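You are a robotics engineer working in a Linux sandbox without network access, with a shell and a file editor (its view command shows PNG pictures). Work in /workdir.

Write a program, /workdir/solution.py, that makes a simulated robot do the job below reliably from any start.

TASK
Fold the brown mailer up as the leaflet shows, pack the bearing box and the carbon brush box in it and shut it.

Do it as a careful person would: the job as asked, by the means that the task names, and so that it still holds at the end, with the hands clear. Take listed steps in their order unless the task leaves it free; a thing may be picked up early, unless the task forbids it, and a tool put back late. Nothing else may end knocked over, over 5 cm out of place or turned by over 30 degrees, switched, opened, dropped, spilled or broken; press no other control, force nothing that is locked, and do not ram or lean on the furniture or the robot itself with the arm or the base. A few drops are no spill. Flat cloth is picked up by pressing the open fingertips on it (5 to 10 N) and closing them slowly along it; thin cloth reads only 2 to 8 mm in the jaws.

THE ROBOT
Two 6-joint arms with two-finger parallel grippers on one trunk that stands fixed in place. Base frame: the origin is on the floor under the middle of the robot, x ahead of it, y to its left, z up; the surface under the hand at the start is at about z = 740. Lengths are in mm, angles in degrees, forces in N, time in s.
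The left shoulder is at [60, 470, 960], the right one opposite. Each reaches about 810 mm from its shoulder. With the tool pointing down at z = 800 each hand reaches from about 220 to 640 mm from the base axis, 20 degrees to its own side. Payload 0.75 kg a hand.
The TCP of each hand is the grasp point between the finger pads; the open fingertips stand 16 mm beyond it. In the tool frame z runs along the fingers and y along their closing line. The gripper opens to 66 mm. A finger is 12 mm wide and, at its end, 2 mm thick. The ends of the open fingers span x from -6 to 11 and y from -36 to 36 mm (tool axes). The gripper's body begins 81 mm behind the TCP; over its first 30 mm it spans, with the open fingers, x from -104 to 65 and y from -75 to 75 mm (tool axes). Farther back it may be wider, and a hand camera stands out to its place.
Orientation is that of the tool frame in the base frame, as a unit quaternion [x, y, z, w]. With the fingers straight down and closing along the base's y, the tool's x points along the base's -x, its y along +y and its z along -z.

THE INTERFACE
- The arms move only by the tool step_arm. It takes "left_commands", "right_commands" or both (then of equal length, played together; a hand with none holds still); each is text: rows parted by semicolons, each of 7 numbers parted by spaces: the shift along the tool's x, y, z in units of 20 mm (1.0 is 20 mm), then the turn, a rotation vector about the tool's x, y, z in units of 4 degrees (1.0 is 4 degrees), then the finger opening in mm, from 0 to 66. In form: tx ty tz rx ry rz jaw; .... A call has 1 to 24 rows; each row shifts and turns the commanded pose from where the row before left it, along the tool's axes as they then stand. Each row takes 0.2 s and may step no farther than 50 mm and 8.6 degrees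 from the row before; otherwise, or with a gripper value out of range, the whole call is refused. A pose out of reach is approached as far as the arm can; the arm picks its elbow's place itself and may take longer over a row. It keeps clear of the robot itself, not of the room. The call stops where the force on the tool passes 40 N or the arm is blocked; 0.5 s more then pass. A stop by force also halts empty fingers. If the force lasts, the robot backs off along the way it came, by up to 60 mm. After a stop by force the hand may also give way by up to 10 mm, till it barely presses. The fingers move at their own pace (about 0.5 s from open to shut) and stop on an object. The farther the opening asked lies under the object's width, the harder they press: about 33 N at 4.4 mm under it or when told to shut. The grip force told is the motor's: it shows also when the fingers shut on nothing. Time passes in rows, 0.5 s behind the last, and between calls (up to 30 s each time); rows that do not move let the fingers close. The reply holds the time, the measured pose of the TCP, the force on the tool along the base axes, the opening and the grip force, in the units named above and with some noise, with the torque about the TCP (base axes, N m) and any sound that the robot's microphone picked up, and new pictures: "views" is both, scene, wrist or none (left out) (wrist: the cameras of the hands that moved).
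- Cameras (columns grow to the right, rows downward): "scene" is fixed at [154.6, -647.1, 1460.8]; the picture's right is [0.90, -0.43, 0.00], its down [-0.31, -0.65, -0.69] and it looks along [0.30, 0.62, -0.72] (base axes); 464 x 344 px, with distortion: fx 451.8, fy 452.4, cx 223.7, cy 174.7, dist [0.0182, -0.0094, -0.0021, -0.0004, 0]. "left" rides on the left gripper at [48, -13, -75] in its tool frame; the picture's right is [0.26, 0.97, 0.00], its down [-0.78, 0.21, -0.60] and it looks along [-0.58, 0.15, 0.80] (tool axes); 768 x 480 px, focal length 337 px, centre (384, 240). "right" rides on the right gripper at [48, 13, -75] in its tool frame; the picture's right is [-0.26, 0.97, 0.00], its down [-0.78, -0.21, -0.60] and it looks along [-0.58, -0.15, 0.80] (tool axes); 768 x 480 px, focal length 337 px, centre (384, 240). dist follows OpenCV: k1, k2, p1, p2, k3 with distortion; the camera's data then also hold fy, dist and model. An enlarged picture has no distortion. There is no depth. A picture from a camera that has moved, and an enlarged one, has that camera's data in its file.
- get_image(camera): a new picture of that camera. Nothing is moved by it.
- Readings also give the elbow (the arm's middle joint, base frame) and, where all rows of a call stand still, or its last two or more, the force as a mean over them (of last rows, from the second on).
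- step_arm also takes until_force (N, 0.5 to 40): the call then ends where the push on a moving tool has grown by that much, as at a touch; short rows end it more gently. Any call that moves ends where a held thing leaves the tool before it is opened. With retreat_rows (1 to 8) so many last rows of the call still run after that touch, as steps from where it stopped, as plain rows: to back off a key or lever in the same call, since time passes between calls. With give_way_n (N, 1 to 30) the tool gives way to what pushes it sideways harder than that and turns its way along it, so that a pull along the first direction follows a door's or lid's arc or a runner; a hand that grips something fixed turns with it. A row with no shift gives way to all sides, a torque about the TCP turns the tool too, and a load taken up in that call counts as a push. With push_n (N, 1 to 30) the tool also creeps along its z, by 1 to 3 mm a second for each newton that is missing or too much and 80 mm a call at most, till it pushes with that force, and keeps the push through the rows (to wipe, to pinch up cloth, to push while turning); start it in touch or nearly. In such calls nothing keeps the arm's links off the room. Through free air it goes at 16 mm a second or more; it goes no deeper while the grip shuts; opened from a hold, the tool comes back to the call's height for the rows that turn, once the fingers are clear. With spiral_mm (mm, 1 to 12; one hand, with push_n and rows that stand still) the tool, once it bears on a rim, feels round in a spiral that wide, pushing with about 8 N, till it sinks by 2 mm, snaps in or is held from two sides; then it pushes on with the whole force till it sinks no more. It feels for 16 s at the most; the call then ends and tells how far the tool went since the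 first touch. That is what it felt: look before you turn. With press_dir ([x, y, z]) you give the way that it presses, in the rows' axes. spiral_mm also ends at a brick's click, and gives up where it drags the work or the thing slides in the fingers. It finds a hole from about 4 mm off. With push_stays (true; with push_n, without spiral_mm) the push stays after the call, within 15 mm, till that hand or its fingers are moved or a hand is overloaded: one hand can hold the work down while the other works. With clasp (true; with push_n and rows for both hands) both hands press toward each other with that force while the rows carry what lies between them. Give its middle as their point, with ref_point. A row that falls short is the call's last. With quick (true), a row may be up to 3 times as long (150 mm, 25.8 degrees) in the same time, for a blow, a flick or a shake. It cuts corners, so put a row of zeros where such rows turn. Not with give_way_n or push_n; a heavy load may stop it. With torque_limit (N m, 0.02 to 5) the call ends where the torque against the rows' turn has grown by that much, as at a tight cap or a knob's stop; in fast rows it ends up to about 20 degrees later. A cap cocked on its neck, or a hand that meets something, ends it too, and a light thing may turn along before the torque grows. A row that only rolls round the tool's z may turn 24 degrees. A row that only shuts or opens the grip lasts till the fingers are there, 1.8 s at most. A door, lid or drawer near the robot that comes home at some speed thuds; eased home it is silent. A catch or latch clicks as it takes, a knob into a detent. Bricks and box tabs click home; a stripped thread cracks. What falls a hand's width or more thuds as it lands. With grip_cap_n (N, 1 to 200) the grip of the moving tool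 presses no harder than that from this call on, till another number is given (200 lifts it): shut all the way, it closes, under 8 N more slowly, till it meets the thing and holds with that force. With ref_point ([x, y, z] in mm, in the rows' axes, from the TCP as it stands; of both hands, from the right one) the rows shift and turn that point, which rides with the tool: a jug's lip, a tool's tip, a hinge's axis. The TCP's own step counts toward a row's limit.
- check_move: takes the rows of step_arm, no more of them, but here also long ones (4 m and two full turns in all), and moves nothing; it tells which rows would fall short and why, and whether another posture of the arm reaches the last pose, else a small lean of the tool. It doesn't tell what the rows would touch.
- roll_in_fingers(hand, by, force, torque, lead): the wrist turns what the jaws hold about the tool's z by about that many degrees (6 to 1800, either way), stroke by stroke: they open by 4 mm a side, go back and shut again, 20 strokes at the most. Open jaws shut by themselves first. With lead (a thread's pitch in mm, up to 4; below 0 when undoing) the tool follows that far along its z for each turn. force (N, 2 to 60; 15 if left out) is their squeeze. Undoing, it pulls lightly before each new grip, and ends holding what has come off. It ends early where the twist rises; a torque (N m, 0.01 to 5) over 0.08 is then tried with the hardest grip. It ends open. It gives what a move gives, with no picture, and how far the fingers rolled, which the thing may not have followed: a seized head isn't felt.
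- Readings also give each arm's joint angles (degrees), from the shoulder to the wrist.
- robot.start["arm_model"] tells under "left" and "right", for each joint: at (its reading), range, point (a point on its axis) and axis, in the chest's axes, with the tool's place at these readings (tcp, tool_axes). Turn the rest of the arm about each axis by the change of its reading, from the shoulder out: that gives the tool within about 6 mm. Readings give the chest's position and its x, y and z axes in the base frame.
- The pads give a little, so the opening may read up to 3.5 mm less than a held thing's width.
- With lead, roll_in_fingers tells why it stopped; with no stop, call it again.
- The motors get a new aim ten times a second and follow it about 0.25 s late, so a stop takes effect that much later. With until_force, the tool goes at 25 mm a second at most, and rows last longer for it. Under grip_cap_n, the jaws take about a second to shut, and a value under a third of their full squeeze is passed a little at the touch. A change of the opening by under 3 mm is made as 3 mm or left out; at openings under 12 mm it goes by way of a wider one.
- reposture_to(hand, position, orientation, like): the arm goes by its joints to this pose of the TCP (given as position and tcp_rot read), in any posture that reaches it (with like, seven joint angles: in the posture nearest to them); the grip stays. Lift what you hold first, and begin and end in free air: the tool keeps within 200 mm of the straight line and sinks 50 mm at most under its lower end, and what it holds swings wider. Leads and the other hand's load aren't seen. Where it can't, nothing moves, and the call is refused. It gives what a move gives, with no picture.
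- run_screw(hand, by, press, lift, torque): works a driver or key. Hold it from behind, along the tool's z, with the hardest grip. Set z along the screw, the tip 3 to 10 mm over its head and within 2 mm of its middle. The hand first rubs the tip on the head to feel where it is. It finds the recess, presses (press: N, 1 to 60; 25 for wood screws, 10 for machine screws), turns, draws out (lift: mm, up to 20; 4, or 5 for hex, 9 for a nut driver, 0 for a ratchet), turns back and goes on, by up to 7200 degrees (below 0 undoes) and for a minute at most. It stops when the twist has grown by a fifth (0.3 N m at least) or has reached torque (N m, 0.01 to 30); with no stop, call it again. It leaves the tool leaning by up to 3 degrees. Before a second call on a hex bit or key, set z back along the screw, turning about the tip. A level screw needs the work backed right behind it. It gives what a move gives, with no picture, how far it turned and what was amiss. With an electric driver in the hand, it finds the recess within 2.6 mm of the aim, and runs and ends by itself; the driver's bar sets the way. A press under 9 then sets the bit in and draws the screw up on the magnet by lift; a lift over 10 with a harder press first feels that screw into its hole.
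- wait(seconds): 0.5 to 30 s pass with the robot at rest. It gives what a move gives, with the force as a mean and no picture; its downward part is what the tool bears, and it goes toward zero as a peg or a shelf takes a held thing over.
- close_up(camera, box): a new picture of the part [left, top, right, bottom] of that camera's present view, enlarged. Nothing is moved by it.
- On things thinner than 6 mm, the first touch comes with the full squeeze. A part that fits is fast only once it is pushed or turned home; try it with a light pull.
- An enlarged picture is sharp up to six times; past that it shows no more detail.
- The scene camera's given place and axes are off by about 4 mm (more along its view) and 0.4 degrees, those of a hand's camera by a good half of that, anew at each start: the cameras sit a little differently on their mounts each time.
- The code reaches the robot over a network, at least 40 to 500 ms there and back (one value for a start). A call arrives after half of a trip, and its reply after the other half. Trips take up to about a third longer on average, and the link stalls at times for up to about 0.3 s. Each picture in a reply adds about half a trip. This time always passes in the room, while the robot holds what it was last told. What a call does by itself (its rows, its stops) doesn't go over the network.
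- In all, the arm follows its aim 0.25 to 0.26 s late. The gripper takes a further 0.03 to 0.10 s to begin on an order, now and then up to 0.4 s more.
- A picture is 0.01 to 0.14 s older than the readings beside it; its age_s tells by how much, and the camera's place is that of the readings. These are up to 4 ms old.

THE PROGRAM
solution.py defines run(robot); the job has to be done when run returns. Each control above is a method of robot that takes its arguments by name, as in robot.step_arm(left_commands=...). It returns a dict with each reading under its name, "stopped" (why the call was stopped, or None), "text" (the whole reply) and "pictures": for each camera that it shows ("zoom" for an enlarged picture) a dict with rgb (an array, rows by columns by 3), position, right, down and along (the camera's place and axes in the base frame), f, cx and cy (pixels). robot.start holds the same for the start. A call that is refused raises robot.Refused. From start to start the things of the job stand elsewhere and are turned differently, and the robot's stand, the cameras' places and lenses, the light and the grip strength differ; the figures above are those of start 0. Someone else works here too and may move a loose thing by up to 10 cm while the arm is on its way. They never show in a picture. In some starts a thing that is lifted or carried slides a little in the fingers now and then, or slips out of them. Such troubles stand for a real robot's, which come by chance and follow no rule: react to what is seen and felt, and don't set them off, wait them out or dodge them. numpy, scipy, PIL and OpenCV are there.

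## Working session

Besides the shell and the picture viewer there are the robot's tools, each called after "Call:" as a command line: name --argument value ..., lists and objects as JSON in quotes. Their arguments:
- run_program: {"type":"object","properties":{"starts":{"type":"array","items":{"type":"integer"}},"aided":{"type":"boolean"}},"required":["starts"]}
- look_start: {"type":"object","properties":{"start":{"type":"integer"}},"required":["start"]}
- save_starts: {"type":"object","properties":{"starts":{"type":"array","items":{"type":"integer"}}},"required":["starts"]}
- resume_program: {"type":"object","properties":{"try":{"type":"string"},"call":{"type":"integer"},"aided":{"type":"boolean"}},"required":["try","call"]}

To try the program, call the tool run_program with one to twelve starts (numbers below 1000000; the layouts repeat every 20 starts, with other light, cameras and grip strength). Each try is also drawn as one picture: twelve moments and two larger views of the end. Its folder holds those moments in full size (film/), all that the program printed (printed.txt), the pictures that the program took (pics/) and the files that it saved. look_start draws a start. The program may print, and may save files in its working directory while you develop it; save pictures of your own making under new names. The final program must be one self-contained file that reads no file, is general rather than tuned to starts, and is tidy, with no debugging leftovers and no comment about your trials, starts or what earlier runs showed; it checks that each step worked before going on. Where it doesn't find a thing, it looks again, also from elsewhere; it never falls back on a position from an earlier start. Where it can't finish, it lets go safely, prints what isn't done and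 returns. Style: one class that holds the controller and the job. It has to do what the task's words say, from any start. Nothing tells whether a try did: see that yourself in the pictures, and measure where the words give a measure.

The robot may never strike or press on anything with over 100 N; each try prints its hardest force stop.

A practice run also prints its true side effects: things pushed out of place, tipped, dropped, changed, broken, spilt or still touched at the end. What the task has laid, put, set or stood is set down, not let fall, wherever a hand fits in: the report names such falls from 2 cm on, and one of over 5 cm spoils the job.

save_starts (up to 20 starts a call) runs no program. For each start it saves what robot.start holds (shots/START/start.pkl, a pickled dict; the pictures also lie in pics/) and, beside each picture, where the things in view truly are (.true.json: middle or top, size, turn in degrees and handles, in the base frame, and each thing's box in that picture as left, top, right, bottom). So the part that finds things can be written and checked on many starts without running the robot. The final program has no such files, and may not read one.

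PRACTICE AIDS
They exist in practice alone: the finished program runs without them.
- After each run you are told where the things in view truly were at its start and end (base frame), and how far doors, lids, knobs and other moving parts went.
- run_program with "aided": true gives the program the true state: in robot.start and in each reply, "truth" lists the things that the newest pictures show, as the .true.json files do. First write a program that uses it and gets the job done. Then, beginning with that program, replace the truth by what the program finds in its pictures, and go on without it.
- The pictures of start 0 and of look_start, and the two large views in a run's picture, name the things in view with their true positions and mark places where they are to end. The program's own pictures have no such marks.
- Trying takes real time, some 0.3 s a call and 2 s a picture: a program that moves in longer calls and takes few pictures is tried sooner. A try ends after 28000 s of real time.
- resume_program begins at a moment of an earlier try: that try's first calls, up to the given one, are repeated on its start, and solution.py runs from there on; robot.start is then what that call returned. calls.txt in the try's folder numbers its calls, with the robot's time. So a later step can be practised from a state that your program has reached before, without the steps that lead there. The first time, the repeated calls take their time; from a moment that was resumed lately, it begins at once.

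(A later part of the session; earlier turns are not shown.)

```bash
cd /workdir; sed -n 1,420p solution.py
```

```text
"""Folds the brown mailer, packs the bearing box and the carbon brush box in it and shuts it.

Lengths are in mm, angles in degrees, forces in N. The mailer's frame has its origin under the middle of its floor,
X along its long side and Y toward its lid. Moves at the mailer are written for the right hand and mirrored for the left.
"""
import re
from contextlib import suppress
from functools import partial
from itertools import product

import cv2
import numpy as np
from scipy import ndimage

HANDS = ("left", "right")
OTHER = dict(left="right", right="left")
SIDE = dict(left=-1, right=1)
EX, EY, EZ = np.eye(3)
NO_FORCE = np.zeros(3)
TABLE = 740.0
# The edge of the robot's own stand (x and z).
STAND = 178.0, 833.0


class Failed(Exception):
    """Something did not go as meant."""


# -------------------------------------------------------------------- geometry

def vec(*values):
    return np.array(values, float)


def unit(v):
    return np.asarray(v, float) / np.linalg.norm(v)


def cos_sin(degrees):
    return np.cos(np.radians(degrees)), np.sin(np.radians(degrees))


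def wrap(degrees):
    return (degrees + 180) % 360 - 180


def angle_from(a, b, axis):
    return np.degrees(np.arctan2(np.cross(a, b) @ axis, a @ b))


def turn(degrees):
    """Rotation matrix of a rotation vector."""
    return cv2.Rodrigues(np.radians(np.asarray(degrees, float)))[0]


def turn_of(R):
    """Rotation vector of a rotation matrix."""
    if np.trace(R) > 2.9:
        w = vec(R[2, 1] - R[1, 2], R[0, 2] - R[2, 0], R[1, 0] - R[0, 1]) / 2
        s = np.linalg.norm(w)
        return np.degrees(w * (np.arcsin(s) / s if s > 1e-9 else 1))
    return np.degrees(cv2.Rodrigues(np.ascontiguousarray(R))[0].ravel())


def square(M):
    u, _, v = np.linalg.svd(np.asarray(M, float))
    return u @ v


def from_quaternion(q):
    q = unit(q) * (1 if q[3] >= 0 else -1)
    s = np.linalg.norm(q[:3])
    return turn(q[:3] / max(s, 1e-12) * np.degrees(2 * np.arctan2(s, q[3])))


def to_quaternion(R):
    w = np.radians(turn_of(R))
    a = np.linalg.norm(w)
    return np.r_[w / max(a, 1e-12) * np.sin(a / 2), np.cos(a / 2)]


def frame(R=np.eye(3), p=(0, 0, 0)):
    T = np.eye(4)
    T[:3, :3], T[:3, 3] = R, p
    return T


def on_bench(x, y, yaw):
    return frame(turn(EZ * yaw), (x, y, TABLE))


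def place_of(T):
    return T[0, 3], T[1, 3], np.degrees(np.arctan2(T[1, 0], T[0, 0]))


def nudge(x):
    """Frame of a shift x[:3] and a turn x[3:6]."""
    return frame(turn(x[3:6]), x[:3])


def offset_of(T):
    return np.r_[T[:3, 3], turn_of(T[:3, :3])]


def inverse(T):
    return frame(T[:3, :3].T, -T[:3, :3].T @ T[:3, 3])


def apply(T, points):
    return np.asarray(points, float) @ T[:3, :3].T + T[:3, 3]


def about(axis, point, degrees):
    R = turn(axis * degrees)
    return frame(R, point - R @ point)


def blend(A, B, f):
    return frame(A[:3, :3] @ turn(f * turn_of(A[:3, :3].T @ B[:3, :3])), A[:3, 3] + f * (B[:3, 3] - A[:3, 3]))


def near(A, B, mm, degrees):
    gap = offset_of(inverse(A) @ B)
    return np.linalg.norm(gap[:3] / mm) < 1 and np.linalg.norm(gap[3:]) < degrees


def heading(azimuth, tilt):
    """Direction that leans by tilt from straight down toward azimuth."""
    (c, s), (down, out) = cos_sin(azimuth), cos_sin(tilt)
    return vec(out * c, out * s, -down)


def lean(azimuth, tilt):
    """Way of the fingers when the wrist lies toward azimuth from their tips, tilt from straight above."""
    return heading(azimuth + 180, tilt)


def aim(z, x):
    """Axes with z as given and x as near as can be to the one given."""
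    y = unit(np.cross(z, x))
    return np.stack([np.cross(y, unit(z)), y, unit(z)], 1)


def above(waypoint, up, back=0):
    """The waypoint raised, and drawn back along the fingers, without its push."""
    return frame(p=up * EZ) @ waypoint[0] @ frame(p=-back * EZ), waypoint[1], NO_FORCE


def looking(hand, eye, target, up):
    """Waypoint from which the hand's camera, at eye and on top, sees the target between the open fingertips."""
    mount = MOUNT[hand][:3, 3]
    R = aim(np.subtract(target, eye), up) @ aim(TIP - mount, EX).T
    return frame(R, eye - R @ mount), 66, NO_FORCE


def keys_from(keys, start):
    """The rows from where their first number passes start, led by a row for that place."""
    first = [np.interp(start, [key[0] for key in keys], column) for column in zip(*keys)]
    return [(start, *first[1:])] + [key for key in keys if key[0] > start + 3]


# -------------------------------------------------------------------- the gripper and the arms

JOINTS = [0, 1, 3, 4, 5, 6]
TIP = vec(5, 0, 16)
WRIST = vec(0, 0, -184)
# The gripper as blocks in the tool's frame (x, y and z from and to): fingers, rail, two cameras and wrist.
BLOCKS = np.array([(-8, 16, -40, 40, -10, 16), (-27, 29, -60, 60, -72, -10), (-30, 30, -75, 75, -103, -72),
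                   (38, 65, -28, 28, -98, -68), (-118, -30, -21, 21, -140, -90), (-35, 35, -38, 38, -215, -103)], float)
SHELL = np.array([(x, y, z) for b in BLOCKS
                  for x in np.linspace(*b[:2], 3) for y in np.linspace(*b[2:4], 4) for z in np.linspace(*b[4:], 3)])
BODY = SHELL[72:180]
MOUNT = {hand: frame(aim([-0.5777, -0.1548 * s, 0.8014], [-0.2588 * s, 0.9659, 0]), [47.6, 12.8 * s, -74.5])
         for hand, s in SIDE.items()}
# Spread of an arm's errors: joint zeros, foot, camera mount, length of upper arm and forearm.
ARM_SPREAD = np.r_[1.5, 1.0, 1.0, 3, 3, 3, 4, 4, 4, 0.5, 0.5, 0.5, 3, 3, 3, 0.25, 0.25, 0.25, 1.5, 1.5]
# How far each joint sags and how far its friction holds it back: unloaded, and for each N m of load.
SAG = np.array([[0, 0.135, 0, 0, 0, -0.1], [0, 0.136, 0.074, 0.54, 0.26, 3.7]])
FRICTION = np.array([[0.19, 0.546, 0.46, 0.2, 0.23, 0.23], [0, 0.066, 0, 0, 0.08, 0]])
# Stiffness of the joints, N m a degree.
STIFFNESS = np.radians([130.0, 265.0, 250.0, 60.0, 115.0, 30.0])
# The force reading, friction included, that a push is kept under.
MOST_READING = 36.0
# From where the right camera views the blank to calibrate its arm: the eye, the spot that it sees from the blank's
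# middle, and the azimuth of the picture's top.
VANTAGES = [((450, -300, 290), (-30, -90), 135), ((230, -270, 170), (-30, 0), 165), ((340, -40, 170), (90, -30), -165),
            ((260, -50, 190), (90, -90), -60), ((270, -210, 170), (90, -90), -30), ((280, 70, 290), (90, -30), 30),
            ((400, 10, 160), (-30, 0), 30), ((450, -260, 150), (-30, 0), -75)]


def from_gripper(T, points):
    """How far each of the points lies from the gripper when the tool is at T."""
    local = apply(inverse(T), points)[:, None]
    return np.linalg.norm(local - np.clip(local, BLOCKS[:, ::2], BLOCKS[:, 1::2]), axis=2).min(1)


# -------------------------------------------------------------------- the things

BOARD = 3.0
# The right half of the blank: for each panel the one it hangs on, a point of its crease, the way it lies from there,
# and its outline.
HALF_BLANK = {
    "floor": (None, (0, 0), (0, 0), [(93.2, -56.5), (93.2, 56.5)]),
    "front": ("floor", (0, -56.5), (0, -1), [(2, -100.7), (7.6, -103.8), (10.8, -111.4), (90, -111.4), (90, -56.5)]),
    "back": ("floor", (0, 56.5), (0, 1), [(90, 56.5), (90, 111.7)]),
    "lid": ("back", (0, 111.7), (0, 1), [(82, 111.7), (82, 221.1)]),
    "tuck": ("lid", (0, 221.1), (0, 1), [(77.3, 221.1), (77.3, 247.5), (75.6, 256), (70.8, 263), (63.7, 267.8), (55.3, 269.8)]),
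    "wing": ("lid", (82, 0), (1, 0), [(82, 114.3), (89, 115.3), (96, 118.5), (104, 125.5), (114, 137), (127.5, 160.5),
                                      (127.5, 198), (82, 214.5)]),
    "front ear": ("front", (90, 0), (1, 0), [(90, -109), (116.5, -107.5), (142, -93.5), (142, -63.5), (138, -59.6), (90, -59.6)]),
    "back ear": ("back", (90, 0), (1, 0), [(90, 59.6), (138, 59.6), (142, 63.5), (142, 93.5), (116.5, 107.5), (90, 109)]),
    "outer": ("floor", (93.2, 0), (1, 0), [(93.2, -57.7), (148.3, -57.7), (148.3, 57.7), (93.2, 57.7)]),
    "top": ("outer", (148.3, 0), (1, 0), [(148.3, -54), (155.1, -53.6), (155.1, 53.6), (148.3, 54)]),
    "inner": ("top", (155.1, 0), (1, 0), [(155.1, -53.6), (207.4, -50.7), (207.4, -41), (210.2, -40), (210.2, -20), (207.4, -19),
                                          (207.4, 19), (210.2, 20), (210.2, 40), (207.4, 41), (207.4, 50.7), (155.1, 53.6)]),
}


def blank_panels():
    """All panels by name, each after the one it hangs on: (parent, point of the crease, its axis, outline)."""
    panels = {}
    for name, (parent, point, way, outline) in HALF_BLANK.items():
        right = np.array([(x, y, 0.63 * BOARD) for x, y in outline])
        left = (right * (-1, 1, 1))[::-1]
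        if not way[0]:
            panels[name] = parent, vec(*point, BOARD / 2), np.cross((*way, 0), EZ), np.r_[right, left]
            continue
        for hand, corners in zip(HANDS, (left, right)):
            panels[f"{hand} {name}"] = (parent if parent in panels else f"{hand} {parent}",
                                        vec(SIDE[hand] * point[0], 0, BOARD / 2), -SIDE[hand] * EY, corners)
    return panels


def make_shape(panels, thickness, colour):
    """A thing of hinged slabs, with its corners, points along its edges and points all over it, each led by its slab's number."""
    names, corners, edges, spots = list(panels), [], [], []
    carries = np.eye(len(names))
    for k, (parent, _, _, outline) in enumerate(panels.values()):
        if parent:
            carries[k] += carries[names.index(parent)]
        middle = outline.mean(0)
        for a, b in zip(outline, np.roll(outline, -1, 0)):
            length = np.linalg.norm(b - a)
            n = max(1, int(length / 4))
            corners.append((k, *a))
            edges += [(k, *(a + (b - a) * (i + 0.5) / n), *unit(b - a)) for i in range(n)]
            spots += [(k, *(middle + (p - middle) * f)) for p in np.linspace(a, b, int(length / 22) + 2)[1:] for f in (0.5, 1)]
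    return dict(panels=panels, thickness=thickness, colour=colour, carries=carries,
                corners=np.array(corners), edges=np.array(edges), spots=np.array(spots))


def small_box(width, length, height, colour):
    outline = np.array([(x * width, y * length, height) for x, y in ((1, -1), (1, 1), (-1, 1), (-1, -1))]) / 2
    return make_shape({"body": (None, np.zeros(3), np.zeros(3), outline)}, height, colour) | dict(size=vec(width, length, height))


MAILER = make_shape(blank_panels(), BOARD, "brown")
# For each small box its shape, the hand on whose side it lies and its place on the mailer's floor.
GOODS = {"bearing box": (small_box(52, 52, 18, "blue"), "left", (-27, 3)),
         "carbon brush box": (small_box(42, 85, 17, "orange"), "right", (34, 5))}
# The way of the fingertips as they raise the lid from beneath, in the terms of MailerPacker.behind_lid.
UNDER_LID = [(5, 115, 119, 10, 50, 0, 0, 0), (20, 115, 116, 18, 62, 0, 0, 0), (35, 112, 100, 23, 75, 0, 0, 0),
             (55, 110, 74, 24, 82, -35, 0, 0), (75, 88, 57, 30, 82, -25, 1, 1)]


def fold(angles, shape=MAILER):
    """For each panel, the frame that takes it from the flat blank to where these angles of the creases put it."""
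    frames = {}
    for name, (parent, point, axis, _) in shape["panels"].items():
        frames[name] = frames[parent] @ about(axis, point, angles.get(name, 0.0)) if parent else np.eye(4)
    return frames


def placed(frames, rows):
    """The points in rows, each moved by the frame whose number leads its row."""
    T = np.array(list(frames))[rows[:, 0].astype(int)]
    return np.einsum("nij,nj->ni", T[:, :3, :3], rows[:, 1:4]) + T[:, :3, 3]


def surface(angles):
    return placed(fold(angles).values(), MAILER["spots"])


# -------------------------------------------------------------------- pictures

def project(view, points):
    d = (np.asarray(points, float) - view["eye"][:3, 3]) @ view["eye"][:3, :3]
    z = np.maximum(d[..., 2], 15.0)
    x, y = d[..., 0] / z, d[..., 1] / z
    if view.get("dist") is not None and len(view["dist"]) == 5:
        k1, k2, p1, p2, k3 = view["dist"]
        r = np.minimum(x * x + y * y, 2.0)
        s = 1 + r * (k1 + r * (k2 + r * k3))
        x, y = x * s + 2 * p1 * x * y + p2 * (r + 2 * x * x), y * s + p1 * (r + 2 * y * y) + 2 * p2 * x * y
    return np.stack([view["cx"] + view["f"] * x, view["cy"] + view.get("fy", view["f"]) * y], -1)


def sample(image, uv, outside=0.0):
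    return ndimage.map_coordinates(image, [uv[..., 1], uv[..., 0]], order=1, cval=outside)


def bench_grid(step, height=0):
    """Points all over the part of the bench that the hands can reach."""
    return np.stack(np.meshgrid(np.arange(210, 621, step), np.arange(-560, 561, step), TABLE + height, indexing="ij"), -1)[:, :, 0]


def colours_at(view, points):
    return np.stack([sample(view["rgb"][..., k], project(view, points)) for k in range(3)], 1)


def bench_colour(view):
    """Colour of the grey bench in a camera's picture: the cooler of the two that make up the middle of the bench."""
    points = bench_grid(6).reshape(-1, 3)
    colours = colours_at(view, points[np.abs(points[:, 1]) < 270])
    colours = colours[colours.max(1) > 0.45 * np.percentile(colours.max(1), 95)]
    warmth = np.log((colours[:, 0] + 5) / (colours[:, 2] + 5))
    card = np.percentile(warmth, 85)
    return np.median(colours[np.abs(warmth - card + 0.47) < 0.15], 0)


def cluttered(views, points):
    """The share of these points of the bench that none of the views shows to be bare."""
    colours = np.array([np.log((colours_at(view, points) + 6) / (view["grey"] + 6)) for view in views])
    return ((np.ptp(colours, axis=2) > 0.12) | (colours.mean(2) < -0.8)).all(0).sum() / max(len(points), 1)


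def tint(view, colour):
    """Adds to the view how far each pixel has that colour, where that can't be told, and a small picture of votes.

    The small boxes' colours are taken against their surroundings, and their labels and glare count as paint too."""
    def ground(values):
        small = cv2.resize(np.clip(128 + 80 * (values - values.mean()), 0, 255).astype(np.uint8), None, fx=0.25, fy=0.25)
        small = cv2.medianBlur(small, 2 * int(13 * view["f"] / (view["eye"][2, 3] - TABLE)) + 1)
        return values.mean() + (cv2.resize(small, values.shape[::-1]) - 128.0) / 80

    if colour not in view:
        rgb = cv2.GaussianBlur(view["rgb"], (0, 0), 0.8) * (view["grey"].mean() / view["grey"]).astype(np.float32)
        red, green, blue = np.log(rgb + 6).transpose(2, 0, 1)
        light = rgb.max(2) / np.percentile(rgb[::4, ::4].max(2), 85)
        if colour == "brown":
            hue = paint = np.clip((red - blue - 0.06) / 0.42, 0, 1)
        else:
            if colour == "blue":
                hue = np.clip((blue - red - np.maximum(ground(blue - red), -0.35) - 0.12) / 0.55, 0, 1)
            else:
                yellow = np.maximum(green - blue - 2.5 * np.maximum(red - green, 0), 0)
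                hue = np.clip((red - green - ground(red - green) - yellow - 0.05) / 0.28, 0, 1)
            paint = np.clip(hue + np.clip((blue - ground(blue) - 0.12) / 0.35, 0, 1), 0, 1)
        dark = (light < 0.2) | (light < 0.42) & (np.abs(red - blue) < 0.4)
        dark = cv2.morphologyEx(dark.astype(np.uint8), cv2.MORPH_OPEN, np.ones((5, 5)))
        view[colour] = dict(hue=hue, paint=paint, hidden=cv2.dilate(dark, np.ones((7, 7))).astype(np.float32),
                            votes=cv2.resize(np.where(dark, 0, 2 * paint - 1), None, fx=0.25, fy=0.25, interpolation=cv2.INTER_AREA))
    return view[colour]


def shadow(view, shape, frames, scale):
    """Mask of where the thing shows in the picture, at that scale."""
    mask = np.zeros(np.round(np.array(view["rgb"].shape[:2]) * scale).astype(int), np.uint8)
    slabs = shape["corners"][:, 0].astype(int)
    middle, half = placed(frames, shape["corners"]), frames[slabs, :3, 2] * shape["thickness"] / 2
    corners = np.round(((project(view, np.r_[middle + half, middle - half]) + 0.5) * scale - 0.5) * 8).astype(np.int32)
    for face in np.split(corners, np.flatnonzero(np.diff(np.r_[slabs, slabs + len(frames)])) + 1):
        cv2.fillPoly(mask, [face], 1, shift=3)
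    return mask


def contour(view, shape, frames):
    """The points of the thing's edges that stand out against the background: slab, place, pixel and outward normal."""
    slabs = shape["edges"][:, 0].astype(int)
    middle, turns = placed(frames, shape["edges"]), frames[slabs, :3, :3]
    along = project(view, middle + np.einsum("nij,nj->ni", turns, shape["edges"][:, 4:])) - project(view, middle)
    across = along[:, ::-1] * (1, -1) / (np.linalg.norm(along, axis=1, keepdims=True) + 1e-9)
    half = turns[:, :, 2] * shape["thickness"] / 2
    half *= np.sign(((project(view, middle + half) - project(view, middle)) * across).sum(1))[:, None]
    slabs, points, normals = np.r_[slabs, slabs], np.r_[middle + half, middle - half], np.r_[across, -across]
    uv, mask, hidden = project(view, points), shadow(view, shape, frames, 2), tint(view, shape["colour"])["hidden"]
    blocked = sum(sample(mask, 2 * (uv + d * normals) + 0.5, 1) + sample(hidden, uv + (d - 2) * normals, 1) for d in (1, 4))
    return [values[blocked == 0] for values in (slabs, points, uv, normals)]


def edge_gaps(paint, uv, normals, reach):
    """How far along each normal the colour ends, and whether it clearly does."""
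    steps = np.arange(-reach - 1, reach + 1.01, 0.5)
    profile = sample(paint, uv[:, None] + steps[:, None] * normals[:, None])
    fall, steps = profile[:, :-4] - profile[:, 4:], steps[2:-2]
    best = (fall * (1 - 0.4 * np.abs(steps) / reach)).argmax(1)
    peak = np.maximum(fall - 0.5 * fall[np.arange(len(uv)), best, None], 0) * (np.abs(steps - steps[best, None]) < 2.1)
    return peak @ steps / (peak.sum(1) + 1e-9), peak.max(1, initial=0) > 0.08


def locate(shape, views, pose, spread, angles=None, pivot=None, search=True):
    """Fits a thing to pictures, first by its area and then by its edges.

    spread tells how far off the guess may be: shift and turn about the pivot, then each crease. Gives the pose, the
    angles, the share of the edges that were found in their place, and the information on the pose."""
    names = list(shape["panels"])
    pivot = pose if pivot is None else pivot
    guess = np.r_[np.zeros(6), [(angles or {}).get(name, 0.0) for name in names]]
    spread = np.r_[spread, np.zeros(len(guess) - len(spread))] + 1e-3
    x = guess.copy()

    def frames_of(x):
        return pivot @ nudge(x) @ inverse(pivot) @ pose @ np.array(list(fold(dict(zip(names, x[6:])), shape).values()))

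    def score(x):
        frames = frames_of(x)
        votes = sum((tint(view, shape["colour"])["votes"] * shadow(view, shape, frames, 0.25)).sum() for view in views)
        return votes - np.abs((x - guess) / spread) @ np.where(np.arange(len(x)) < 6, 1.5, 6)

    best = score(x)
    for part, count in ((0.5, 5), (0.5, 5), (0.25, 2), (0.12, 1), (0.12, 1), (0.06, 1)) if search else ():
        for step in np.diag(part * spread)[spread > 2.5]:
            best, x = max([(best, x)] + [(score(x + k * step), x + k * step) for k in range(-count, count + 1) if k],
                          key=lambda found: found[0])

    hinges = np.array([(k, *point, *axis) for k, (_, point, axis, _) in enumerate(shape["panels"].values())])
    for reach in (12, 9, 6, 4, 3, 2.5) if search else (5, 4, 3, 2.5):
        frames, base = frames_of(x), pivot @ nudge(x)
        hinge_points, hinge_axes = placed(frames, hinges), np.einsum("nij,nj->ni", frames[:, :3, :3], hinges[:, 4:])
        rows, gaps, found = [], [], []
```

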